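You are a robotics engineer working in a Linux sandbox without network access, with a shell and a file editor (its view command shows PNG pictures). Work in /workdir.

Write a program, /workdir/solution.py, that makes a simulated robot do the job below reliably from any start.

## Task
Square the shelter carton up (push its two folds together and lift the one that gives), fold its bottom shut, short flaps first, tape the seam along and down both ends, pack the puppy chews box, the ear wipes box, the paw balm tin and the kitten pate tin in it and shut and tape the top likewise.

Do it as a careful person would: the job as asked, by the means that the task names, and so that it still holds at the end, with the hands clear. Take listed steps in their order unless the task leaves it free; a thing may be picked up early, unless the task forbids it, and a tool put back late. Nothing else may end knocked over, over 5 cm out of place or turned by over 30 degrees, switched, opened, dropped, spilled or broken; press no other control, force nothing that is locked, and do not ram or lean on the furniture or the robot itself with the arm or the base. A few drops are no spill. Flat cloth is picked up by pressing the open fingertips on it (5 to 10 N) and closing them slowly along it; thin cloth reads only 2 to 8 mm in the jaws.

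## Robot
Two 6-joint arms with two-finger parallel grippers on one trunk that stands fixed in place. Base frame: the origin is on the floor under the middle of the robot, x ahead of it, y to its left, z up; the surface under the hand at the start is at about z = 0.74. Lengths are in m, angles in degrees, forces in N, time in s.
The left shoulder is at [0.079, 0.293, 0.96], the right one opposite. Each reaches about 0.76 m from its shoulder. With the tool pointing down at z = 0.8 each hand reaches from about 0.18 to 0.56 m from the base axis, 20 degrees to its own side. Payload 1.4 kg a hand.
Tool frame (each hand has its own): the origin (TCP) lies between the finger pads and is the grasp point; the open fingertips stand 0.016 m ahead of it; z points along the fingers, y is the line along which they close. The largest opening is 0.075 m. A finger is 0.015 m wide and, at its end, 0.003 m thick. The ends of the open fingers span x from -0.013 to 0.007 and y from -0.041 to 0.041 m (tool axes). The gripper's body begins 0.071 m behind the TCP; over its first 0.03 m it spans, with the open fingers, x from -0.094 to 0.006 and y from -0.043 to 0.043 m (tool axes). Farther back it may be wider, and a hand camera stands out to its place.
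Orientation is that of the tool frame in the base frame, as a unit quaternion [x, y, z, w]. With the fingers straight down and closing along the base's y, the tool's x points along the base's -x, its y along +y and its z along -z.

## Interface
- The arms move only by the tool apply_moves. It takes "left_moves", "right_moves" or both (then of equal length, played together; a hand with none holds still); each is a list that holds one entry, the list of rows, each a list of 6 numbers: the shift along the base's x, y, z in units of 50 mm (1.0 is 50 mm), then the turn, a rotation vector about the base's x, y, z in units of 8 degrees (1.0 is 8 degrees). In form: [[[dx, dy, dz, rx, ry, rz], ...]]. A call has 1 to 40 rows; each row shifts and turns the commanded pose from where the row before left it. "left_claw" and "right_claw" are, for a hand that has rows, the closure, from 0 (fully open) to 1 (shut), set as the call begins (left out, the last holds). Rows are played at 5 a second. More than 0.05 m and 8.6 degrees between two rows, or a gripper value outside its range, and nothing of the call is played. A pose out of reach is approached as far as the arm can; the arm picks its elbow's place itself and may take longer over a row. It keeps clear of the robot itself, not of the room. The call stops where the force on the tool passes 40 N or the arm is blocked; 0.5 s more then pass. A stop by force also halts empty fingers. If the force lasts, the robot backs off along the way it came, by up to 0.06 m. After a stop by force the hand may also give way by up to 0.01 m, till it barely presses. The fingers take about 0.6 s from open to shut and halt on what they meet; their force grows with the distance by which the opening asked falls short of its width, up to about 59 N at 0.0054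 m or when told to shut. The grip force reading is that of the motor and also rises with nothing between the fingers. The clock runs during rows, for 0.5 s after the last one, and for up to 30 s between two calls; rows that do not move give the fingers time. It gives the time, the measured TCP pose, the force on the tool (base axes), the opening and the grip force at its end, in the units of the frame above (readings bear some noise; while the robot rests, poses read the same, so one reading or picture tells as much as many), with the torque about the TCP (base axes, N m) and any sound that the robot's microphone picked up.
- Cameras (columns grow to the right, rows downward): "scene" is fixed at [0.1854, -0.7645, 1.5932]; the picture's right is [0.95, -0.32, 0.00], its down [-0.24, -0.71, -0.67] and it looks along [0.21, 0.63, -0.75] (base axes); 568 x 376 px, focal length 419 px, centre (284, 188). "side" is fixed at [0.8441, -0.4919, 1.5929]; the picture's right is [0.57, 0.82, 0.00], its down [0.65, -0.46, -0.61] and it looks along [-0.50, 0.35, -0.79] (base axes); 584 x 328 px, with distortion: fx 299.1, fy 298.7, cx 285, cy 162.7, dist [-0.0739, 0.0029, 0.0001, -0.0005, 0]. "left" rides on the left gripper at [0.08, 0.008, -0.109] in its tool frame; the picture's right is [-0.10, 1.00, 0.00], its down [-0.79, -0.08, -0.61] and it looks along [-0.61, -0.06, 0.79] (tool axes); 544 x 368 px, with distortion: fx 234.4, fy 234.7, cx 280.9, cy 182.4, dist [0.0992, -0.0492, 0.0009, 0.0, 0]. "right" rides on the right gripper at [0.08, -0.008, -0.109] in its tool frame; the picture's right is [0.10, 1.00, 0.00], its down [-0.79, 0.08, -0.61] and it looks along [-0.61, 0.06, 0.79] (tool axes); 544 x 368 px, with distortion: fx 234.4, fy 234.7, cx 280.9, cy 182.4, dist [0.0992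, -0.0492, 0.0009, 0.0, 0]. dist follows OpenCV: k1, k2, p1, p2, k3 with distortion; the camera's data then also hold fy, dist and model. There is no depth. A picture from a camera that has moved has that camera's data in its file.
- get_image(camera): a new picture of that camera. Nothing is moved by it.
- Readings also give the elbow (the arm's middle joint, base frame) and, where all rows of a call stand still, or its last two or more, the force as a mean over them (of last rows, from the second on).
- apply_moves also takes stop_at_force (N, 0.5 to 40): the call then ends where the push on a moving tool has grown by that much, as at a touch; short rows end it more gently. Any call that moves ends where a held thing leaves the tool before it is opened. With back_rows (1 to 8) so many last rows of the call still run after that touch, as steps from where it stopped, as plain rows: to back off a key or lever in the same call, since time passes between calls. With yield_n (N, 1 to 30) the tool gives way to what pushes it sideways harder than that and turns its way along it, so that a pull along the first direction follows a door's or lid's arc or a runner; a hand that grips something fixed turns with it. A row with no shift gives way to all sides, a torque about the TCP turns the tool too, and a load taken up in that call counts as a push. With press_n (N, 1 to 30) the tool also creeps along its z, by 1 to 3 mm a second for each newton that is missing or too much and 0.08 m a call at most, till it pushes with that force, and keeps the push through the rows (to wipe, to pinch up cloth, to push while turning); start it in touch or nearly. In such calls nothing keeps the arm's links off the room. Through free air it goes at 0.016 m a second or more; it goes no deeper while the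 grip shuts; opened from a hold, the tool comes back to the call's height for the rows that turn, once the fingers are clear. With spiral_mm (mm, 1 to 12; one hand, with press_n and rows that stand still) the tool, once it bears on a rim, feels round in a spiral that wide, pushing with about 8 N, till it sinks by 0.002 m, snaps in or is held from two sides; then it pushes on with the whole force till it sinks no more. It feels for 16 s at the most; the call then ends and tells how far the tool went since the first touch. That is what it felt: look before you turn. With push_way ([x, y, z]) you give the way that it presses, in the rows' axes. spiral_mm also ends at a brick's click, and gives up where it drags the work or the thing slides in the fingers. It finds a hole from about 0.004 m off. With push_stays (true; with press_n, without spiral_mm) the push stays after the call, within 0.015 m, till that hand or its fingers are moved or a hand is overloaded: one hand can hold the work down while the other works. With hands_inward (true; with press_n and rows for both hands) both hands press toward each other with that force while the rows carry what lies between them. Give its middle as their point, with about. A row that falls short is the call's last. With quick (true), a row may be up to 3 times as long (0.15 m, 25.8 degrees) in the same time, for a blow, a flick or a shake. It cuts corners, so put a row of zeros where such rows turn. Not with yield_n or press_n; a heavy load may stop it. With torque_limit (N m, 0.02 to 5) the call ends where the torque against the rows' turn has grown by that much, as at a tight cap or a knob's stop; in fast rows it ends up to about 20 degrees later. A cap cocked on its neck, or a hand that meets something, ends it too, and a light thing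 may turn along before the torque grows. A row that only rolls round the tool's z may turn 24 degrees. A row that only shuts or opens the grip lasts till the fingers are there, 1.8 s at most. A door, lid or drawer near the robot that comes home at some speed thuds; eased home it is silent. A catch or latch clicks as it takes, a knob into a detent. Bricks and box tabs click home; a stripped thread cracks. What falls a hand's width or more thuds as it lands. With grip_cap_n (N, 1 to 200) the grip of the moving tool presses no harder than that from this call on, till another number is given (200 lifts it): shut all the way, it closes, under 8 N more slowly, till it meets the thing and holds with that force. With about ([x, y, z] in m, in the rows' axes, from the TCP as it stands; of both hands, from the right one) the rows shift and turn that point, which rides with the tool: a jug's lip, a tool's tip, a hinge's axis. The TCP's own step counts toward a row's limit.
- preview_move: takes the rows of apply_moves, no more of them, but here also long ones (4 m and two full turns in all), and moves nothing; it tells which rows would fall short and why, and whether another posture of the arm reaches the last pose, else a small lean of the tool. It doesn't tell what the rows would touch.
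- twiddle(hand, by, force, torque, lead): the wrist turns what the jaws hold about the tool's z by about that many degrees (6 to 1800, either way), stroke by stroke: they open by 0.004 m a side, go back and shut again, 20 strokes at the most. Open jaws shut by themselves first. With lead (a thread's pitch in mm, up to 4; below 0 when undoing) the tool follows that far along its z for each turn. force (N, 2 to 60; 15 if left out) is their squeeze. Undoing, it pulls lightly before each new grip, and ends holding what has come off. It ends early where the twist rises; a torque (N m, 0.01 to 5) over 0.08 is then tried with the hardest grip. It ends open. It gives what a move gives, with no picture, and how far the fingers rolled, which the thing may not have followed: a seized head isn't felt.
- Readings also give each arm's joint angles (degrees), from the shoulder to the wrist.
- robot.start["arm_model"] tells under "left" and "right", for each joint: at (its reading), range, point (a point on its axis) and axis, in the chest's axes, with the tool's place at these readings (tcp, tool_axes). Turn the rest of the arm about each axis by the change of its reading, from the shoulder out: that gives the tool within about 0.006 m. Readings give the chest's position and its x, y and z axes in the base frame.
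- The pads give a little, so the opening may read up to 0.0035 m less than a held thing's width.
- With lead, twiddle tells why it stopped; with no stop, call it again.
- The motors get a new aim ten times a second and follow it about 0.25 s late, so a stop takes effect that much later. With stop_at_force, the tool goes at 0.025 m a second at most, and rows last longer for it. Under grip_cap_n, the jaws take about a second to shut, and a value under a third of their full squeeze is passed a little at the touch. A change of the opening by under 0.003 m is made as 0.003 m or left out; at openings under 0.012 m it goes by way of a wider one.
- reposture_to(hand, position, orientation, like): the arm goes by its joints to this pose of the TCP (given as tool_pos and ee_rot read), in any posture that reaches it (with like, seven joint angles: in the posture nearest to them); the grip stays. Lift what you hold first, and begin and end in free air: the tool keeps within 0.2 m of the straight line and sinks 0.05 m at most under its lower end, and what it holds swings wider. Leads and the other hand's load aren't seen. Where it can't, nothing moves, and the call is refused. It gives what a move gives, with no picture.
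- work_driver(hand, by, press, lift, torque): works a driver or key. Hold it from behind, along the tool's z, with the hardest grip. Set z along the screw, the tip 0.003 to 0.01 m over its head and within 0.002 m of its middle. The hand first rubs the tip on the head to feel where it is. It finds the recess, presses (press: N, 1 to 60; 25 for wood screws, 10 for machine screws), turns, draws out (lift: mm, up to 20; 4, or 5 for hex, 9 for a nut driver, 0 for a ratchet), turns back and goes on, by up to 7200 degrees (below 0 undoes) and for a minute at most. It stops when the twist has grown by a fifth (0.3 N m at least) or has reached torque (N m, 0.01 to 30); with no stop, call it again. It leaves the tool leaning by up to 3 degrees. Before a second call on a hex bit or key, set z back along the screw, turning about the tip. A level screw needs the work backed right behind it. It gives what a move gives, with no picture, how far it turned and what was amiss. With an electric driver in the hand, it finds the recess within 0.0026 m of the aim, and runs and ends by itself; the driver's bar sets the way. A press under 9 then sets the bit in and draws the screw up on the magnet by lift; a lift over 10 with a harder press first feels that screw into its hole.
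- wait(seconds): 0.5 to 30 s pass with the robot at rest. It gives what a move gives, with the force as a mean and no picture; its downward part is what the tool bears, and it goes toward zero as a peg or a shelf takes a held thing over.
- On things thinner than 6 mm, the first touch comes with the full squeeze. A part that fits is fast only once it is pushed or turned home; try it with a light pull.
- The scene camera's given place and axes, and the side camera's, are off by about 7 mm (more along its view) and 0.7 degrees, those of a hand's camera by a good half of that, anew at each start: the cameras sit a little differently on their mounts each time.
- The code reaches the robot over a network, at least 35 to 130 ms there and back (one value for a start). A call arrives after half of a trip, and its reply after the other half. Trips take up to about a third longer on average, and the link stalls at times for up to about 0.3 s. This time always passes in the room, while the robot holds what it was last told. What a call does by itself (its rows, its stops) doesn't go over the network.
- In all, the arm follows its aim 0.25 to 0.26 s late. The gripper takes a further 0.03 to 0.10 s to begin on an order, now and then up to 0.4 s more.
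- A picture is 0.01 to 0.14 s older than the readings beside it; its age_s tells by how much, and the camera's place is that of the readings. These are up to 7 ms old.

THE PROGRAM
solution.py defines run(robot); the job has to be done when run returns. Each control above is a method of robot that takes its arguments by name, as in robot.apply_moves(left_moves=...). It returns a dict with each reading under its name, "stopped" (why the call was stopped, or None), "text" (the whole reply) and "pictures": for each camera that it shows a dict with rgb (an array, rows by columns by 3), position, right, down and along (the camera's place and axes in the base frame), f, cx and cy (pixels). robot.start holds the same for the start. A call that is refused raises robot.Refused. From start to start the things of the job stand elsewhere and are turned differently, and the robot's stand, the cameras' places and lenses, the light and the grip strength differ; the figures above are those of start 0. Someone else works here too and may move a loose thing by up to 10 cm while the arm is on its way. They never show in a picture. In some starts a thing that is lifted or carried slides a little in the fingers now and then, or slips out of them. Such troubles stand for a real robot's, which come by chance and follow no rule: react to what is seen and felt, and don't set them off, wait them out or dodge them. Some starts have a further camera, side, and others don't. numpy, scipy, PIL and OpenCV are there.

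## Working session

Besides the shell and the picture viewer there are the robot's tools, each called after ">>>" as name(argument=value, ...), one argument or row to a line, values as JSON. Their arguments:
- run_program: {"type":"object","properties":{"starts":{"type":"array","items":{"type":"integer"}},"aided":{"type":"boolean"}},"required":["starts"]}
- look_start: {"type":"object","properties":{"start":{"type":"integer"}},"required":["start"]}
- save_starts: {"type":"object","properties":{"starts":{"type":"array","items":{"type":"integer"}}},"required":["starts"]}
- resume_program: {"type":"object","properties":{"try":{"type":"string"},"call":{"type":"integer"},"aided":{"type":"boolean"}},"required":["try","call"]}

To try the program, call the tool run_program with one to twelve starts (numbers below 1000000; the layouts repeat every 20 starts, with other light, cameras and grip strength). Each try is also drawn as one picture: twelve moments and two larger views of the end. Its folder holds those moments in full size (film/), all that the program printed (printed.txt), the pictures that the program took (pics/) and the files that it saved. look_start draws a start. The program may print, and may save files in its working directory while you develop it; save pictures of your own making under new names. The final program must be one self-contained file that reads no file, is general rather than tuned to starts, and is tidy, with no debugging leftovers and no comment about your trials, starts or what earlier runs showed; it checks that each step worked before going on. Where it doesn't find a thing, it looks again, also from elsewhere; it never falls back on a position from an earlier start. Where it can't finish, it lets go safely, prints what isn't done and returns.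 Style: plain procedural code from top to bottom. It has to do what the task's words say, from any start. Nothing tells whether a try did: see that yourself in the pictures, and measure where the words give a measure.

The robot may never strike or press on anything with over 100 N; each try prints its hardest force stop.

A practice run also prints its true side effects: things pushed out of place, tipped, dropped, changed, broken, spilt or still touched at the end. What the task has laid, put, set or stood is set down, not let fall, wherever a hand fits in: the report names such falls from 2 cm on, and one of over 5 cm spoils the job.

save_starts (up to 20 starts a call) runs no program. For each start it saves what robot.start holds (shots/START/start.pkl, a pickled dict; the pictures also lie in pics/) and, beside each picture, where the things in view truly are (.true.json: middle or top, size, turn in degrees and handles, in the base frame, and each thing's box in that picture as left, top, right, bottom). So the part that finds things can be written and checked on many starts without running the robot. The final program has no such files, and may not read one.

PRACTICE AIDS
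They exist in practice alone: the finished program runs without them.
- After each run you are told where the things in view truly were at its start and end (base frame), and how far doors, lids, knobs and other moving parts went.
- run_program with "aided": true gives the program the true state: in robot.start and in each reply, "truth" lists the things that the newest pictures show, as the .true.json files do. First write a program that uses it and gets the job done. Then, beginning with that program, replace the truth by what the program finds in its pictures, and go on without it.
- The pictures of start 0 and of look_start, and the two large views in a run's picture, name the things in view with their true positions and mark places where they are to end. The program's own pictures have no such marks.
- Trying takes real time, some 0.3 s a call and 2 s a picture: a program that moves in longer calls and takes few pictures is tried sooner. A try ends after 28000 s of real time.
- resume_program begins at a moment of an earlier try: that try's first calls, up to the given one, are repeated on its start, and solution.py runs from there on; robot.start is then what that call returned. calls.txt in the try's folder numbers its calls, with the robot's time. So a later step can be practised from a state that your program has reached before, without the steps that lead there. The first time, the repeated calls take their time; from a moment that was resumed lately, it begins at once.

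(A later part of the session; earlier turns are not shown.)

```bash
cd /workdir && cat src/c_see.py src/d_survey.py src/e_things.py
```

```text
# ---------------------------------------------------------------- pictures

CELL = 0.005
GRID = np.stack(np.meshgrid(np.arange(0.0, 0.8, CELL), np.arange(-0.8, 0.6, CELL), indexing='ij'), -1)


def prepared(name, raw):
    """A picture with its colour channels, its camera's true pose and the arms' places at that moment."""
    pic = dict(raw, name=name)
    logs = np.log(cv2.GaussianBlur(raw['rgb'].astype(np.float32), (0, 0), 0.6) + 3)
    warm, pic['light'] = logs[..., 0] - logs[..., 2], logs.mean(2)
    counts, edges = np.histogram(warm[pic['light'] > 4.2], np.arange(-0.2, 0.34, 0.01))
    pic['warm'] = warm - np.float32(edges[np.convolve(counts, np.ones(5), 'same').argmax()] + 0.005)
    pic['green'] = logs[..., 1] - (logs[..., 0] + logs[..., 2]) / 2
    pic['told'] = np.array(raw['position']), np.column_stack([raw['right'], raw['down'], raw['along']])
    pic['joints'] = {hand: joints_for(hand, *read_pose(hand, STATE['reading'])) for hand in SIDE}
    pic['widths'] = {hand: opening(hand) for hand in SIDE}
    pic['held'] = dict(STATE['held'])
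    return located(pic)


def located(pic):
    """The picture with the camera and the arms where the present calibration puts them."""
    name, (place, axes) = pic['name'], pic['told']
    tools = {hand: true_pose(hand, pic['joints'][hand]) for hand in SIDE}
    if name in SIDE:
        p, R = chain(name, pic['joints'][name])[:2]
        place, axes = tools[name][0] + tools[name][1] @ R.T @ (place - p), tools[name][1] @ R.T @ axes
    balls = [part for hand in SIDE
             for part in (arm_balls(hand, *tools[hand], pic['widths'][hand]), placed(pic['held'][hand], *tools[hand]))]
    return dict(pic, eye=nudged(place, axes, STATE['mounts'][name]), balls=np.vstack(balls))


def photograph(*names):
    return [prepared(name, STATE['robot'].get_image(camera=name)['pictures'][name]) for name in names]


def fixed_cameras():
    return [name for name in STATE['mounts'] if name not in SIDE]


def project(pic, points):
    """The pixels at which points show."""
    d = (points - pic['eye'][0]) @ pic['eye'][1]
    depth = np.maximum(d[..., 2], 1e-3)
    x, y = d[..., 0] / depth, d[..., 1] / depth
    k1, k2, p1, p2, k3 = pic.get('dist', np.zeros(5))
    r2 = np.minimum(x * x + y * y, 2.4)
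    gain = 1 + k1 * r2 + k2 * r2 ** 2 + k3 * r2 ** 3 + 2 * (p1 * np.clip(y, -2, 2) + p2 * np.clip(x, -2, 2))
    return np.stack([pic['cx'] + pic['f'] * (x * gain + p2 * r2), pic['cy'] + pic.get('fy', pic['f']) * (y * gain + p1 * r2)], -1)


def rays(pic, pixels):
    """The directions of the lines of sight through pixels."""
    lens = np.array([[pic['f'], 0, pic['cx']], [0, pic.get('fy', pic['f']), pic['cy']], [0, 0, 1]])
    flat = cv2.undistortPointsIter(np.asarray(pixels, float).reshape(-1, 1, 2), lens,
                                   np.asarray(pic.get('dist', np.zeros(5)), float), None, None, (3, 30, 1e-7))[:, 0]
    return unit(np.column_stack([flat, np.ones(len(flat))])) @ pic['eye'][1].T


def in_view(pic, points):
    pixels = project(pic, points)
    within = (pixels >= 2).all(-1) & (pixels < np.array(pic['rgb'].shape[1::-1]) - 3).all(-1)
    return within & ((points - pic['eye'][0]) @ pic['eye'][1][:, 2] > 0.04)


def box_hits(origin, directions, shape):
    """How far along each ray the nearest of the boxes is met; infinite where none is."""
    o = np.einsum('bkj,bj->bk', shape[1], origin - shape[0])
    d = np.einsum('bkj,nj->nbk', shape[1], directions) + 1e-12
    low, high = (-shape[2] - o) / d, (shape[2] - o) / d
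    near, far = np.minimum(low, high).max(2), np.maximum(low, high).min(2)
    return np.where((near < far) & (near > 0), near, np.inf).min(1)


def robot_before(pic, directions, lengths):
    """Which lines of sight meet the robot within these lengths."""
    offsets, radii = pic['balls'][:, :3] - pic['eye'][0], pic['balls'][:, 3]
    apart = np.linalg.norm(offsets, axis=1) > radii + 0.03
    offsets, radii = offsets[apart], radii[apart] + 0.006
    along = directions @ offsets.T
    meets = ((offsets ** 2).sum(1) - along ** 2 < radii ** 2) & (along > 0) & (along < lengths[:, None])
    return meets.any(1) | (box_hits(pic['eye'][0], directions, boxes(*TRUNK)) < lengths)


def visible(pic, points):
    """Which points lie in the picture and are not hidden by the robot."""
    seen = in_view(pic, points)
    sight = points[seen] - pic['eye'][0]
    seen[seen] = ~robot_before(pic, unit(sight), np.linalg.norm(sight, axis=1))
    return seen


def sample(image, pixels):
    pixels = np.asarray(pixels, np.float32).reshape(len(pixels), -1, 2)
    return cv2.remap(image, pixels[..., 0], pixels[..., 1], cv2.INTER_LINEAR, borderMode=cv2.BORDER_REPLICATE)


def colour_mask(pic, colour):
    warm, green = pic['warm'], pic['green']
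    if colour == 'card':
        return (np.abs(warm - 0.53) < 0.1) & (green > 0.02) & (green < 0.14)
    if colour == 'table':
        return (np.abs(warm) < 0.13) & (green > 0.025) & (green < 0.14) & (pic['light'] > 3.9)
    if colour == 'red':
        return (warm > 0.6) & (green < -0.22 * warm)
    if colour == 'amber':
        return (warm > 0.8) & (green > 0.12 * warm)
    if colour == 'orange':
        return (warm > 0.72) & (np.abs(green) < 0.12 * warm)
    if colour == 'purple':
        return (green < -0.18) & (warm < 0.3 * green) & (warm > 1.6 * green)
    if colour == 'green':
        return (green > 0.24) & (warm < 0.3 * green) & (warm > -0.8 * green)
    return (warm < -0.4) & (np.abs(green) < -0.2 * warm)


def top_view(pics, height, *colours):
    """Maps of a level plane: for each colour the share of the pictures that show it there, then how many see the place."""
    points = np.column_stack([GRID.reshape(-1, 2), np.full(GRID[..., 0].size, TABLE + height)])
    seen, votes = np.zeros(len(points), np.float32), np.zeros((len(colours), len(points)), np.float32)
    for pic in pics:
        shown = visible(pic, points)
        seen += shown
        columns, rows = project(pic, points[shown]).round().astype(int).T
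        for vote, colour in zip(votes, colours):
            vote[shown] += colour_mask(pic, colour)[rows, columns]
    return [plan.reshape(GRID.shape[:2]) for plan in (*(votes / np.maximum(seen, 1)), seen)]


def disc(radius):
    return cv2.getStructuringElement(cv2.MORPH_ELLIPSE, (2 * round(radius / CELL) + 1,) * 2)


def viewing(eye, target, up):
    """The tool pose at which the hand's camera stands at eye and sees target clear of the fingers."""
    R = frame(target - eye, up) @ turn(20 * Y)
    return eye - R @ [0.08, 0, -0.109], R


# ---------------------------------------------------------------- carton model

HALF_LENGTH, HALF_WIDTH, HALF_HEIGHT, FLAP, CARD = 0.11, 0.075, 0.0505, 0.076, 0.0035
FRONT, BACK, LEFT, RIGHT = range(4)


def panels(carton):
    """The walls and flaps as boxes. The carton's x runs along the seam, y to its top, z to its back wall."""
    shear = carton['shear']
    slant, outward = vec(cos(shear), 0, sin(shear)), vec(sin(shear), 0, -cos(shear))
    walls = [(-HALF_WIDTH * slant, X, -Z, HALF_LENGTH, HALF_HEIGHT, 0.0013),
             (HALF_WIDTH * slant, X, Z, HALF_LENGTH, HALF_HEIGHT, 0.0013),
             (-HALF_LENGTH * X, slant, -outward, HALF_WIDTH, HALF_HEIGHT - CARD, 0.004),
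             (HALF_LENGTH * X, slant, outward, HALF_WIDTH, HALF_HEIGHT - CARD, 0.004)]
    parts = []
    for (middle, run, out, length, height, inset), bottom, top in zip(walls, carton['bottom'], carton['top']):
        parts.append((middle + CARD / 2 * out, (run, Y, out), (length + 0.001, height, CARD / 2)))
        for up, fold in ((-Y, bottom), (Y, top)):
            along, face = cos(fold) * up - sin(fold) * out, cos(fold) * out + sin(fold) * up
            parts.append((middle + height * up + FLAP / 2 * along + CARD / 2 * face, (run, along, face),
                          (length - inset, FLAP / 2, CARD / 2)))
    middles, axes, halves = boxes(*parts)
    return [middles @ carton['axes'].T + carton['middle'], axes @ carton['axes'].T, halves]


def rim_marks():
    """Marks on the rims of the panels: the panel, the place in its half sizes and the axis that the rim runs along."""
    marks = []
    for panel, side, face in itertools.product(range(12), (-1, 1), (-1, 1)):
        marks += [(panel, s, side, face, 0) for s in np.linspace(-0.9, 0.9, 24 if panel < 6 else 16)]
        marks += [(panel, side, s, face, 1) for s in np.linspace(-0.9, 0.9, 9)]
    return np.array(marks)


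MARKS = rim_marks()


def mark_points(shape, marks):
    panel = marks[:, 0].astype(int)
    return shape[0][panel] + np.einsum('nk,nkj->nj', marks[:, 1:4] * shape[2][panel], shape[1][panel])


def outline(pic, shape):
    """The marks that lie on the carton's outline in this picture, with their pixels and outward normals."""
    marks = MARKS[visible(pic, mark_points(shape, MARKS))]
    points, panel = mark_points(shape, marks), marks[:, 0].astype(int)
    pixels = project(pic, points)
    if not len(marks):
        return marks, pixels, pixels
    run = project(pic, points + 0.001 * shape[1][panel, marks[:, 4].astype(int)]) - pixels
    normals = unit(run[:, ::-1] * [1, -1] + 1e-9)
    normals *= np.sign(((pixels - project(pic, 0.99 * points + 0.01 * shape[0][panel])) * normals).sum(1))[:, None]
    free = np.ones(len(marks), bool)
    for beyond in (0.2, 2.0, 4.0):
        free &= np.isinf(box_hits(pic['eye'][0], rays(pic, pixels + beyond * normals), shape))
    return marks[free], pixels[free], normals[free]


def match_outline(pic, shape, reach):
    """Like outline, but with the pixels, within reach, at which the card's colour really ends."""
    marks, pixels, normals = outline(pic, shape)
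    if not len(marks):
        return marks, pixels, normals
    steps = np.arange(-reach - 3, reach + 3.1, 0.5)
    warm = sample(pic['warm'], pixels[:, None] + steps[:, None] * normals[:, None]) - 0.53
    inner, here, after, outer = warm[:, :-12], warm[:, 6:-6], warm[:, 7:-5], warm[:, 12:]
    level = (inner + outer) / 2
    crosses = (here >= level) & (after < level) & (np.abs(inner) < 0.15) & (outer < -0.3)
    places = steps[6:-6] + 0.5 * (here - level) / np.maximum(here - after, 1e-6)
    nearest = np.where(crosses, np.abs(places), np.inf).argmin(1)
    found = crosses.any(1)
    return marks[found], (pixels + places[np.arange(len(marks)), nearest, None] * normals)[found], normals[found]


def outline_misfit(pic, shape, match):
    marks, pixels, normals = match
    return ((project(pic, mark_points(shape, marks)) - pixels) * normals).sum(1)


def shifted(carton, change):
    """The carton shifted on the table and turned about its middle."""
    return dict(carton, middle=carton['middle'] + [change[0], change[1], 0], axes=turn(change[2] * Z) @ carton['axes'])


# ---------------------------------------------------------------- first look and calibration

def best_place(evidence, parts, yaws, rim):
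    """The middle and axes at which the parts' footprint covers most of the evidence and its rim least."""
    size = int((np.linalg.norm(np.vstack(parts)[:, :2], axis=1).max() + rim) / CELL) + 2
    best = (-np.inf,)
    for yaw in yaws:
        footprint = np.zeros((2 * size + 1,) * 2, np.float32)
        for corners in parts:
            cells = (corners @ turn(yaw * Z).T)[:, 1::-1] / CELL + size
            cv2.fillConvexPoly(footprint, cv2.convexHull(cells.round().astype(np.int32)), 1)
        kernel = (2 * footprint - cv2.dilate(footprint, disc(rim))) / footprint.sum()
        score = cv2.filter2D(evidence.astype(np.float32), -1, kernel, borderType=cv2.BORDER_CONSTANT)
        cell = np.unravel_index(score.argmax(), score.shape)
        if score[cell] > best[0]:
            best = (score[cell], vec(*GRID[cell], TABLE), turn(yaw * Z))
    return best[1:]


def find_flat_carton(pics):
    card, seen = top_view(pics, 0.008, 'card')
    blank = block(vec(HALF_LENGTH + HALF_WIDTH, HALF_HEIGHT + FLAP, 0))
    middle, axes = best_place((card - 0.3) * (seen > 0), [blank], range(-150, -29, 3), 0.025)
    return dict(middle=middle + (CARD + HALF_WIDTH * sin(2)) * Z, axes=axes, shear=2.0, bottom=np.zeros(4), top=np.zeros(4))


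def find_table(pics, near):
    """Finds the table's front edge before a point and notes the table and the boards on it as obstacles."""
    table, card, seen = top_view(pics, 0.0, 'table', 'card')
    distance = np.linalg.norm(GRID - near[:2], axis=2)
    used = (seen > 0) & (distance < 0.75) & (GRID[..., 1] > near[1] - 0.25)
    on_table = np.clip(table + card * (distance < 0.2), 0, 1)[used] - 0.4
    candidates = []
    for yaw in range(-55, 56):
        strip = ((GRID[used] - near[:2]) @ [cos(yaw), sin(yaw)] + 0.3) / CELL
        profile = np.bincount(np.clip(strip, 0, 60).astype(int), on_table, 61)[1:60]
        contrast = np.convolve(profile, np.r_[np.ones(10), -np.ones(10)], 'valid')
        candidates.append((contrast.max(), yaw, (contrast.argmax() + 11) * CELL - 0.3))
    _, yaw, offset = max(candidates)
    axes = turn(yaw * Z).T
    edge = vec(near[0], near[1], TABLE) + offset * axes[0]
    STATE['edge'], STATE['inward'] = edge, axes[0]
    STATE['room'] = [(edge + 0.5 * axes[0] - 0.04 * Z, axes, (0.5, 1.5, 0.04)), (edge + 0.47 * axes[0], axes, (0.1, 1.5, 0.28))]


def survey_poses(hand, target, count):
    """Poses from which the hand's camera sees target, with postures as unlike each other as can be."""
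    dice = np.random.default_rng(1)
    other, shape = body(OTHER[hand], *tool(OTHER[hand])), boxes(*obstacles())
    postures = []
    for _ in range(4000):
        way = unit(dice.normal(size=3))
        if way[2] > 0.55:
            pose = viewing(target + way * dice.uniform(0.26, 0.4), target, dice.normal(size=3))
            q = motor_angles(hand, *pose)
            if margin(q) > 12 and abs(q[0] - 25) < 50:
                balls = arm_balls(hand, *pose, 0.0)
                if min(box_gaps(balls, shape).min(), ball_gap(balls, other)) > 0.045 and balls[:, 2].min() > TABLE + 0.12:
                    postures.append(q)
    if len(postures) < count:
        raise Failed(f'the {hand} hand finds no room to look around')
    postures = np.array(postures)
    chosen = [postures[0]]
    while len(chosen) < count:
        unlike = np.min([np.linalg.norm((postures - q) / postures.std(0), axis=1) for q in chosen], 0)
        chosen.append(postures[unlike.argmax()])
    return [true_pose(hand, q) for q in sorted(chosen, key=lambda q: q[5])]


def features(pic):
    """Lines of sight, in the camera's axes, and descriptions of the landmarks that a picture shows."""
    keys, descriptions = cv2.SIFT_create(contrastThreshold=0.02).detectAndCompute(cv2.cvtColor(pic['rgb'], cv2.COLOR_RGB2GRAY), None)
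    sight = rays(pic, np.array([key.pt for key in keys]) - 0.25)
    clear = ~robot_before(pic, sight, np.full(len(sight), 2.0))
    return sight[clear] @ pic['eye'][1], np.sqrt(descriptions[clear] / descriptions[clear].sum(1, keepdims=True))


def shared_landmarks(pics):
    """Landmarks that two pictures show: the numbers of both pictures and both lines of sight."""
    found, rows = [features(pic) for pic in pics], []
    for i, j in itertools.combinations(range(len(pics)), 2):
        unlike = np.sqrt(np.maximum(2 - 2 * found[i][1] @ found[j][1].T, 0))
        best, second = np.argsort(unlike, 1)[:, :2].T
        own = np.arange(len(best))
        sure = own[(unlike[own, best] < 0.75 * unlike[own, second]) & (unlike.argmin(0)[best] == own)]
        rows += [(i, j, *found[i][0][k], *found[j][0][best[k]]) for k in sure[::1 + len(sure) // 60]]
    return np.array(rows)


def landmark_misfit(eyes, landmarks):
    """By how many pixels the two lines of sight to each landmark miss each other."""
    places, axes = (np.array(part) for part in zip(*eyes))
    i, j = landmarks[:, :2].astype(int).T
    first, second = np.einsum('nab,nb->na', axes[i], landmarks[:, 2:5]), np.einsum('nab,nb->na', axes[j], landmarks[:, 5:])
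    normal_i, normal_j = np.cross(places[j] - places[i], first), np.cross(places[j] - places[i], second)
    return 234 * (normal_i * second).sum(1) / np.sqrt((normal_i ** 2 + normal_j ** 2).sum(1) + 1e-8)


def calibrate(pics):
    """Fits the arms' joint offsets and the cameras' mounts to the landmarks and the flat carton in the pictures."""
    arm_spread = np.r_[[0.5] * 3, [3.0] * 3, [0.003] * 3, 0.003, 0.005, 0.008, [0.4] * 3]
    eye_spreads = [np.repeat((0.0006, 0.1) if pic['name'] in SIDE else (0.008, 0.7), 3) for pic in pics]
    spread = np.concatenate([arm_spread, arm_spread, (0.03, 0.03, 5), *eye_spreads])
    homes = {hand: joints_for(hand, *read_pose(hand, STATE['robot'].start)) for hand in SIDE}
    sags = {hand: droop(hand, q) for hand, q in homes.items()}
    rides = {}
    for k, pic in enumerate(pics):
        if pic['name'] in SIDE:
            q = pic['joints'][pic['name']]
            p, R = chain(pic['name'], q)[:2]
            rides[k] = (q + droop(pic['name'], q), R.T @ (pic['told'][0] - p), R.T @ pic['told'][1])

    def arms_of(x):
        """The readings are nearly right at the start pose, so the shift takes back what the offsets do there."""
        return {hand: dict(offsets=part[:6], mount=part[9:],
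                           shift=part[6:9] + chain(hand, homes[hand])[0] - chain(hand, homes[hand] + sags[hand] + part[:6])[0])
                for hand, part in zip(SIDE, (x[:15], x[15:30]))}

    def seen_with(x):
        arms, out = arms_of(x), []
        for k, pic in enumerate(pics):
            eye = pic['told']
            if k in rides:
                arm, (q, place, axes) = arms[pic['name']], rides[k]
                p, R = chain(pic['name'], q + arm['offsets'])[:2]
                eye = nudged(p + arm['shift'] + R @ place, R @ axes, arm['mount'])
            out.append(dict(pic, eye=nudged(*eye, x[33 + 6 * k:39 + 6 * k])))
        return out

    def misfit(x):
        views, shape = seen_with(x), panels(shifted(carton, x[30:33]))
        rims = [outline_misfit(pic, shape, match) / 2 for pic, match in zip(views, matches)]
        return np.concatenate([landmark_misfit([pic['eye'] for pic in views], landmarks), *rims]) / blur

    landmarks, carton, matches, x = shared_landmarks(pics), STATE['carton'], [], np.zeros(len(spread))
    for blur in (12, 6, 3, 1.5):
        x = solve(misfit, x, spread, 2, trust=0.1)
    carton = find_flat_carton(seen_with(x))
    for blur, reach in ((2, 14), (1.5, 10), (1, 7), (0.7, 5), (0.5, 4)):
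        matches = [match_outline(pic, panels(shifted(carton, x[30:33])), reach) for pic in seen_with(x)]
        x = solve(misfit, x, spread, 2, trust=0.3)
    STATE['arms'], STATE['carton'] = arms_of(x), shifted(carton, x[30:33])
    STATE['mounts'].update({pic['name']: x[33 + 6 * k:39 + 6 * k] for k, pic in enumerate(pics)})
    STATE['mounts'].update({hand: arm['mount'] for hand, arm in STATE['arms'].items()})
    return np.mean(np.abs(misfit(x)) < 2)


# ---------------------------------------------------------------- the goods and the tape gun

GOODS = {'puppy chews box': ('purple', vec(0.0275, 0.0425, 0.017)), 'ear wipes box': ('green', vec(0.0225, 0.035, 0.013)),
         'paw balm tin': ('orange', vec(0.026, 0.026, 0.015)), 'kitten pate tin': ('blue', vec(0.028, 0.028, 0.017))}
GUN = 'tape gun'
# The gun's x runs from its handle to its roller, y to the side of the roll and z along the roll's axle.
GUN_HEIGHT, ROLLER_RADIUS = 0.029, 0.012
HANDLE, ROLL, ROLLER = vec(-0.052, -0.0173, 0.001), vec(0.033, 0.0085, 0), vec(0.1415, -0.044, 0)
GUN_BALLS = np.vstack([balls_along((-0.14, -0.0173, 0), (-0.02, -0.0173, 0), 0.017, 0.017, 6),
                       [(*(ROLL + [0.032 * cos(a), 0.032 * sin(a), z]), 0.023) for a in range(0, 360, 45) for z in (-0.007, 0.007)],
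                       balls_along((0.09, -0.03, 0), (0.13, -0.035, 0), 0.022, 0.022, 2)])


def coloured_parts(name):
    """The convex parts by which a thing is recognised: their colours and corners."""
    if name == GUN:
        grip_middle = vec(-0.088, -0.0173, 0)
        handle = np.vstack([block(vec(0.064, 0.011, 0.012), grip_middle), block(vec(0.064, 0.007, 0.016), grip_middle)])
        return [('red', drum(0.038, [0.025], ROLL)), ('red', handle)]
    colour, half = GOODS[name]
    return [(colour, drum(half[0], (-half[2], half[2])) if name.endswith('tin') else block(half))]


def match_part(pic, colour, corners, p, R, reach):
    """Points on a part's outline, the pixels near them where its colour ends, the outward normals, and how many were tried."""
    pixels = project(pic, corners @ R.T + p)
    ring = cv2.convexHull(pixels.astype(np.float32), returnPoints=False)[:, 0]
    points, normals = [], []
    for a, b in zip(ring, np.roll(ring, -1)):
        count = 1 + int(np.linalg.norm(corners[b] - corners[a]) / 0.004)
        points += [corners[a] + (corners[b] - corners[a]) * (k + 0.5) / count for k in range(count)]
        normals += [unit((pixels[b] - pixels[a])[::-1] * [1, -1] + 1e-9)] * count
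    seen = visible(pic, np.array(points) @ R.T + p)
    points, normals = np.array(points)[seen], np.array(normals)[seen]
    if not seen.any():
        return points, normals, normals, 0
    pixels, steps = project(pic, points @ R.T + p), np.arange(-reach, reach + 0.1, 0.5)
    coloured = sample(colour_mask(pic, colour).astype(np.float32), pixels[:, None] + steps[:, None] * normals[:, None]) > 0.5
    ends = np.where(coloured, steps + 0.25, -np.inf).max(1)
    found = np.abs(ends) < reach
    return points[found], pixels[found] + ends[found, None] * normals[found], normals[found], len(points)


def fit_parts(pics, name, p, R, spread):
    """Fits a thing's pose to its outline in the pictures; also tells how many of the outline's points agree, and what share."""
    def misfit(x):
        place, axes = nudged(p, R, x)
        return np.concatenate([((project(pic, points @ axes.T + place) - pixels) * normals).sum(1)
                               for pic, (points, pixels, normals, _) in matches]) * 4 / reach

    x = np.zeros(6)
    for reach in (16, 12, 8, 6, 4):
        matches = [(pic, match_part(pic, *part, *nudged(p, R, x), reach)) for pic in pics for part in coloured_parts(name)]
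        x = solve(misfit, x, spread, 3, trust=0.5)
    agree = np.sum(np.abs(misfit(x)) < 2)
    return nudged(p, R, x), agree, agree / (1 + sum(match[3] for _, match in matches))


def on_work_strip(points, border=0.0):
    depth = (points[..., :2] - STATE['edge'][:2]) @ STATE['inward'][:2]
    return (depth > border) & (depth < 0.36 - border)


def spot(pics, name, near, within):
    """Looks for a thing that lies on the table near a point and notes its pose; tells what share of its outline was seen."""
    colours, parts = zip(*coloured_parts(name))
    height = GUN_HEIGHT if name == GUN else GOODS[name][1][2]
    evidence = top_view(pics, 1.6 * height, colours[0])[0]
    if name != GUN:
        evidence = cv2.morphologyEx(evidence, cv2.MORPH_CLOSE, disc(0.02))
        if len(pics) > 4:
            evidence = evidence * (1 - cv2.blur(top_view(pics, 0.07, colours[0])[0], (9, 9))) ** 3
    region = on_work_strip(GRID, -0.06) & (np.linalg.norm(GRID - near[:2], axis=2) < within)
    place, axes = best_place(evidence * region, parts, range(0, 1 if name.endswith('tin') else 360, 6), 0.01)
    spread = vec(0.02, 0.02, 1e-5, 1e-3, 1e-3, 0.01 if name.endswith('tin') else 20)
    fits = [fit_parts(pics, name, place + height * Z, turn(yaw * Z) @ axes, spread)
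            for yaw in range(0, 180 if name.endswith('box') else 1, 45)]
    pose, agree, share = max(fits, key=lambda fit: fit[1])
    if agree < 20 or share < 0.3:
        return 0.0
    STATE['things'][name] = pose
    return share


def thing_boxes(name, p, R):
    if name == GUN:
        return [(p + R @ [-0.085, -0.0173, 0], R.T, (0.07, 0.012, 0.017)), (p + R @ ROLL, R.T, (0.05, 0.05, GUN_HEIGHT)),
                (p + R @ [0.12, -0.03, 0], R.T, (0.035, 0.028, GUN_HEIGHT))]
    return [(p, R.T, GOODS[name][1])]


def things_about(*left_out):
    """Boxes round the things on the table."""
    return [box for name, pose in STATE['things'].items() if name not in left_out for box in thing_boxes(name, *pose)]


def carton_boxes(carton=None):
    return list(zip(*panels(carton or STATE['carton'])))


def obstacles():
    """What a travelling hand keeps clear of; the far left of the table counts as cluttered."""
    clutter = ((0.5, 0.77, TABLE), np.eye(3), (0.5, 0.5, 0.09))
    return [*TRUNK, *STATE['room'], clutter, *things_about(), *carton_boxes()]
```

```bash
cd /workdir && cat src/f_look.py src/g_goods.py src/h_gun.py
```

```text
# ---------------------------------------------------------------- looking

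def look_from(hand, target, eyes, claw=None):
    """Takes a picture of target from the first of these places that the hand's camera can get to."""
    present = joints_for(hand, *STATE['aim'][hand])
    other, shape = body(OTHER[hand], *tool(OTHER[hand])), boxes(*obstacles())

    def score(pose):
        balls = np.vstack([body(hand, *pose), arm_balls(hand, *pose, 0.075)])
        return min(margin(motor_angles(hand, *pose)) / 10, min(box_gaps(balls, shape).min(), ball_gap(balls, other)) / 0.04)

    def rolls(eye):
        sight = unit(target - eye)
        poses = [viewing(eye, target, turn(roll * sight) @ frame(sight, vec(-1, 0.1, 0))[:, 0]) for roll in range(0, 360, 15)]
        return sorted(poses, key=lambda pose: np.abs(joints_for(hand, *pose) - present).max())

    travel(hand, choose((pose for eye in eyes for pose in rolls(eye)), score, 'look'), claw)
    return photograph(hand)


def around(target, bearing, rise, distance):
    """Places round a target, those nearest to the wanted bearing, angle of rise and distance first."""
    changes = sorted(itertools.product(range(-4, 5), (0, 1, -1, 2), (0, 1, -1, 2)), key=lambda change: np.abs(change).sum())
    return [target + (distance + 0.04 * c) * turn((bearing + 25 * a) * Z) @ [cos(rise + 10 * b), 0, sin(rise + 10 * b)]
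            for a, b, c in changes]


def bearing_to(hand, point):
    return atan(0.3 * SIDE[hand] - point[1], 0.06 - point[0])


def survey():
    """Calibrates the arms and finds the table, the carton, the tape gun and the goods."""
    pics = [prepared(name, raw) for name, raw in STATE['robot'].start['pictures'].items()]
    STATE['carton'] = find_flat_carton(pics)
    find_table(pics, STATE['carton']['middle'])
    rest('right')
    for _ in range(2):
        pics = []
        for hand in SIDE:
            for pose in survey_poses(hand, STATE['carton']['middle'], 8):
                travel(hand, pose, claw=1)
                pics += photograph(hand)
            rest(hand)
        pics += photograph(*fixed_cameras())
        if calibrate(pics) > 0.55:
            break
    else:
        raise Failed('the flat carton is not found')
    pics, middle = [located(pic) for pic in pics], STATE['carton']['middle']
    find_table(pics, middle)
    pics = [pic for pic in pics if pic['name'] not in SIDE]
    leftward = np.cross(Z, STATE['inward'])
    if not spot(pics, GUN, middle - 0.3 * leftward, 0.4):
        STATE['things'][GUN] = middle - 0.3 * leftward, np.eye(3)
    for across in (0.22, 0.4):
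        target = middle + across * leftward
        pics += look_from('left', target, around(target, bearing_to('left', target), 70, 0.36))
    for name in GOODS:
        if not spot(pics, name, middle + 0.2 * leftward, 0.38):
            search(name)


def search(name):
    """Looks for a thing all along the table."""
    leftward = np.cross(Z, STATE['inward'])
    middle = STATE['edge'] + 0.18 * STATE['inward']
    pics = []
    for hand, across in (('right', -0.25), ('right', 0.0), ('left', 0.2), ('left', 0.4)):
        rest(OTHER[hand])
        target = middle + across * leftward
        pics += look_from(hand, target, around(target, bearing_to(hand, target), 80, 0.4))
    if not spot(pics + photograph(*fixed_cameras()), name, middle + 0.1 * leftward, 0.55):
        raise Failed(f'the {name} is not found')


def look_at(hand, name):
    """Takes a fresh look at a thing on the table, if need be from elsewhere too."""
    for aside in (0, 70, -70):
        target = STATE['things'][name][0]
        eyes = around(target, bearing_to(hand, target) + aside, 75 - abs(aside) / 4, 0.32 if name == GUN else 0.24)
        share = spot(look_from(hand, target, eyes, claw=0), name, target, 0.32 if name == GUN else 0.16)
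        if share > 0.6 and np.linalg.norm(STATE['things'][name][0] - target) < 0.05:
            return
    search(name)


def seam_axes(carton):
    """The level directions along the carton to its right end, and across it away from the robot."""
    return carton['axes'][:, 0], np.cross(Z, carton['axes'][:, 0])


def heading(carton):
    across = seam_axes(carton)[1]
    return atan(across[1], across[0])


def upper_end(carton):
    return 'top' if carton['axes'][2, 1] > 0.5 else 'bottom'


def grounded(carton, lift=0.0):
    """The carton with its lowest point this far above the table."""
    middles, axes, halves = panels(carton)
    lowest = (middles[:, 2] - (np.abs(axes[:, :, 2]) * halves).sum(1)).min()
    return dict(carton, middle=carton['middle'] + (TABLE + lift - lowest) * Z)


def fit_carton(pics, guess):
    """Fits the carton's place, its shear and its upper flaps to its outline; also tells what share of the outline agrees."""
    end = upper_end(guess)
    spread = np.r_[0.03, 0.03, 10, 0.3 if guess['shear'] < 5 else 6, [2 + 13 * abs(guess['axes'][2, 1])] * 4]

    def changed(x):
        return grounded(shifted(guess, x) | {'shear': guess['shear'] + x[3], end: guess[end] + x[4:]})

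    def misfit(x):
        shape = panels(changed(x))
        return np.concatenate([outline_misfit(pic, shape, match) for pic, match in zip(pics, matches)]) * 4 / reach

    x = np.zeros(8)
    for reach in (28, 18, 12, 8, 5, 4):
        matches = [match_outline(pic, panels(changed(x)), reach) for pic in pics]
        x = solve(misfit, x, spread, 2, trust=0.2)
    carton = changed(x)
    return carton, np.sum(np.abs(misfit(x)) < 2) / (1 + sum(len(outline(pic, panels(carton))[0]) for pic in pics))


def relocated(pics, guess):
    """The guess put where the pictures show most card."""
    middles, axes, halves = panels(guess)
    corners = np.vstack([block(half) @ part + middle - guess['middle'] for middle, part, half in zip(middles, axes, halves)])
    card, seen = top_view(pics, guess['middle'][2] - TABLE, 'card')
    place, swing = best_place((card ** 2 - 0.3) * (seen > 0) * on_work_strip(GRID, -0.05), [corners], range(-60, 61, 5), 0.02)
    return grounded(dict(guess, middle=place, axes=swing @ guess['axes']))


def look_at_carton(*guesses):
    """Looks at the carton from both ends and notes it as the best fit of these guesses has it."""
    middle, pics = STATE['carton']['middle'], []
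    for attempt in range(2):
        for hand in SIDE:
            pics += look_from(hand, middle, around(middle, SIDE[hand] * (110 + 35 * attempt), 48 + 12 * attempt, 0.37))
        pics += photograph('scene')
        fits = [fit_carton(pics, guess) for guess in guesses or [STATE['carton']]]
        if max(share for _, share in fits) < 0.6:
            fits += [fit_carton(pics, relocated(pics, guess)) for guess in guesses or [STATE['carton']]]
        carton, share = max(fits, key=lambda fit: fit[1])
        if share > 0.4:
            STATE['carton'] = carton
            return carton
    raise Failed('the carton is not recognised')


# ---------------------------------------------------------------- handling the goods

# Where each good goes: to the right of the carton's middle, and away from the robot.
SLOTS = {'puppy chews box': (-0.028, 0.034), 'ear wipes box': (-0.031, -0.034),
         'paw balm tin': (0.046, 0.034), 'kitten pate tin': (0.039, -0.034)}
EMPTY = np.zeros((0, 4))


def raised(pose, height):
    return pose[0] + height * Z, pose[1]


def claw_for(width):
    return 1 - min(width / 0.075, 1.0)


def hand_on_good(name, place, yaw, tilt, lean=0):
    """The tool's pose on a good: the fingers close along yaw on its upper half, tilted about that line."""
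    R = turn(yaw * Z) @ turn(lean * Y) @ turn(tilt * X) @ frame(-Z, Y)
    return place + (GOODS[name][1][2] - 0.008) * Z - 0.005 * R[:, 2], R


def grasp_yaws(name, R):
    return atan(R[1, 0], R[0, 0]) + np.arange(0, 360, 20 if name.endswith('tin') else 180)


def grasp_ease(hand, name, pose):
    """How well a hand can come down to this pose round a good, with room for its open fingers."""
    width, others = 2 * GOODS[name][1][0] + 0.018, things_about(name) + carton_boxes()
    score = ease(hand, [pose, raised(pose, 0.07)], width, others)
    return score if score < 0 else min(score, box_gaps(arm_balls(hand, *pose, width), boxes(*others)).min() / 0.008)


def best_grasp(hand, name, place, R, tilts):
    """The score, yaw and tilt of the best way to take a good that lies at this pose."""
    return max((min(grasp_ease(hand, name, hand_on_good(name, place, yaw, tilt)), 3 - abs(tilt) / 20), yaw, tilt)
               for tilt in tilts for yaw in grasp_yaws(name, R))


def holds(hand, name):
    return abs(opening(hand) - 2 * GOODS[name][1][0] + 0.001) < 0.006


def pick(hand, name, yaw, tilt):
    """Takes a good from the table, if a last look shows it still in its place; tells whether the hand has it."""
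    (place, R), half = STATE['things'][name], GOODS[name][1]
    pose = hand_on_good(name, place, yaw, tilt)
    travel(hand, raised(pose, 0.07), claw=claw_for(2 * half[0] + 0.018))
    if not spot(photograph(hand), name, place, 0.15) or np.linalg.norm(STATE['things'][name][0] - place) > 0.008:
        return False
    pose = hand_on_good(name, STATE['things'][name][0], yaw, tilt)
    if move({hand: [pose]}, step=0.02) and np.linalg.norm(tool(hand)[0] - pose[0]) < 0.008:
        grip(hand, 1, pause=6, grip_cap_n=12)
        if holds(hand, name):
            move({hand: [raised(pose, 0.012)]}, step=0.02)
    if not holds(hand, name):
        grip(hand, 0)
        move({hand: [raised(pose, 0.07)]})
        return False
    del STATE['things'][name]
    corners = block(half - 0.013) @ turn(yaw * Z).T + place - pose[0]
    STATE['held'][hand] = np.column_stack([corners @ pose[1], np.full(8, 0.013)])
    return True


def release(hand, name, pose, height):
    """Opens the fingers a little and lifts the hand; tells whether it still had the good."""
    had = holds(hand, name)
    grip(hand, claw_for(2 * GOODS[name][1][0] + 0.009))
    STATE['held'][hand] = EMPTY
    move({hand: [raised(pose, height)]})
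    return had


def free_places(name, near, zones):
    """Places on the table, the nearest first, at which a good is clear of the other things and of these round zones."""
    radius = np.linalg.norm(GOODS[name][1][:2]) if name.endswith('box') else GOODS[name][1][0]
    cells = GRID[::4, ::4][on_work_strip(GRID[::4, ::4], radius) & (GRID[::4, ::4, 1] < 0.25 - radius)]
    shape = boxes(*things_about(name), *carton_boxes())
    for cell in sorted(cells, key=lambda cell: np.linalg.norm(cell - near[:2])):
        ball = vec(*cell, TABLE + GOODS[name][1][2], radius)
        if box_gaps(ball[None], shape).min() > 0.012 and all(np.linalg.norm(cell - at[:2]) > r + radius for at, r in zones):
            yield ball[:3]


def shift_good(name, near, zones=(), suits=lambda place, R: True):
    """Tries once to put a good at a free place near a point, one that suits."""
    start, R = STATE['things'][name]
    grasps = [(grasp_ease(hand, name, hand_on_good(name, start, yaw, tilt)), hand, yaw, tilt)
              for hand in SIDE for tilt in (0, 15, -15, 30, 42) for yaw in grasp_yaws(name, R)]
    good_enough = min(1.0, max(grasps)[0])
    grasps = {(hand, tilt): yaw for score, hand, yaw, tilt in sorted(grasps) if score >= max(good_enough, 0.1)}
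    plans = ((hand, yaw, tilt, place, end_yaw) for place in free_places(name, near, zones)
             for (hand, tilt), yaw in reversed(grasps.items()) for end_yaw in yaw + vec(0, 30, -30, 60, -60, 90, -90, 120, -120)
             if grasp_ease(hand, name, hand_on_good(name, place, end_yaw, tilt)) >= 1 and suits(place, turn(end_yaw * Z)))
    plan = next(plans, None)
    if plan is None:
        raise Failed(f'no way to move the {name}')
    hand, yaw, tilt, place, end_yaw = plan
    rest(OTHER[hand])
    if pick(hand, name, yaw, tilt):
        pose = hand_on_good(name, place, end_yaw, tilt)
        move({hand: [raised(tool(hand), 0.033)]})
        travel(hand, raised(pose, 0.045))
        if holds(hand, name):
            move({hand: [raised(pose, 0.002)]}, step=0.015)
        STATE['things'][name] = place, turn(end_yaw * Z)
        if release(hand, name, pose, 0.07):
            return
    look_at(hand, name)


def way_in(hand, name):
    """The score, tilt and pose with which a hand can best lower a good to its slot between the upright flaps."""
    carton, half = STATE['carton'], GOODS[name][1]
    along, across = seam_axes(carton)
    place = carton['middle'] + SLOTS[name][0] * along + SLOTS[name][1] * across + (CARD + half[2] + 0.003 - HALF_HEIGHT) * Z
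    walls, ways = carton_boxes(), []
    for side, skew, tilt, lean in itertools.product((0, 180), (0, -8, 8), range(-24, 25, 6), (-10, -5, 5, 10)):
        pose = hand_on_good(name, place, heading(carton) + side + skew, tilt, lean)
        ways.append((ease(hand, [raised(pose, h) for h in (0, 0.05, 0.1, 0.2)], 2 * half[0] + 0.009, walls), tilt, pose))
    return max(ways, key=lambda way: way[0])


def pack(name):
    """Puts a good into the carton; if no hand reaches both, the left one first brings it within reach of the right."""
    for _ in range(8):
        place = STATE['things'][name][0]
        look_at('left' if place[1] > -0.02 else 'right', name)
        ways = {hand: way_in(hand, name) for hand in SIDE}
        grasps = {hand: best_grasp(hand, name, *STATE['things'][name], [ways[hand][1]]) for hand in SIDE}
        hand = max(SIDE, key=lambda hand: min(ways[hand][0], grasps[hand][0]))
        if min(ways[hand][0], grasps[hand][0]) < min(0.6, ways['right'][0]):
            shift_good(name, vec(0.3, 0.0, TABLE), suits=lambda p, R: best_grasp('right', name, p, R, [ways['right'][1]])[0] > 1.3)
            continue
        rest(OTHER[hand])
        if not pick(hand, name, *grasps[hand][1:]):
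            continue
        pose = ways[hand][2]
        move({hand: [raised(tool(hand), 0.055)]})
        travel(hand, raised(pose, 0.2))
        move({hand: [raised(pose, 0.03)]}, step=0.025)
        move({hand: [pose]}, step=0.01)
        release(hand, name, pose, 0.2)
        return
    raise Failed(f'the {name} could not be packed')


# ---------------------------------------------------------------- handling the tape gun

def hand_on_gun(p, R, facing):
    """The tool's pose on the gun's handle; facing 1 puts the camera toward the roller, as taping needs it."""
    return p + R @ HANDLE, R @ frame(vec(tan(25), 0, -1), facing * X)


def carrying_gun(p, R, force=0 * Z):
    """The pose to aim at so that the held gun has this pose and its roller presses with this force."""
    place, axes = STATE['gun grasp']
    return loaded('right', p + R @ place, R @ axes, [(force, p + R @ ROLLER), (3.6 * Z, p + R @ [0.016, -0.004, 0])])


def gun_in_hand():
    (p, R), (place, axes) = tool('right'), STATE['gun grasp']
    return p - R @ axes.T @ place, R @ axes.T


def holds_gun():
    return 0.016 < opening('right') < 0.027


def take_gun(facing):
    for _ in range(4):
        look_at('right', GUN)
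        p, R = STATE['things'][GUN]
        pose = hand_on_gun(p, R, facing)
        travel('right', raised(pose, 0.08), claw=0.15)
        if move({'right': [pose]}) and np.linalg.norm(tool('right')[0] - pose[0]) < 0.01:
            grip('right', 1, pause=4, grip_cap_n=200)
        if holds_gun():
            STATE['gun grasp'] = place, axes = hand_on_gun(0 * Z, np.eye(3), facing)
            STATE['held']['right'] = placed(GUN_BALLS, -axes.T @ place, axes.T)
            del STATE['things'][GUN]
            move({'right': [carrying_gun(p + 0.014 * Z, R)]}, step=0.015)
            return p, R
        grip('right', 0)
        move({'right': [raised(pose, 0.08)]})
    raise Failed('the tape gun could not be taken')


def lay_gun(p, R):
    """Carries the gun, low over the table, to this pose and lets go of it there."""
    place, axes = STATE['gun grasp']
    pose = p + R @ place, R @ axes
    move({'right': [carrying_gun(p + 0.014 * Z, R)]}, step=0.02)
    move({'right': [pose]}, step=0.01)
    grip('right', 0.15)
    STATE['held']['right'], STATE['things'][GUN] = EMPTY, (p, R)
    move({'right': [raised(pose, 0.08)]})


def park_gun():
    """Lays the gun a little aside, and turned so that the hand can take it the way round that taping needs."""
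    STATE['gun home'] = p, R = take_gun(-1)
    hub = p + R @ ROLL - 0.045 * np.cross(Z, STATE['inward'])
    poses = [(hub - turn(yaw * Z) @ R @ ROLL, turn(yaw * Z) @ R) for yaw in range(0, 100, 5)]
    STATE['gun park'] = choose(poses, lambda pose: margin(motor_angles('right', *hand_on_gun(*pose, 1))) / 14, 'take the gun')
    lay_gun(*STATE['gun park'])


def put_gun_back():
    take_gun(-1)
    lay_gun(*STATE['gun home'])
```

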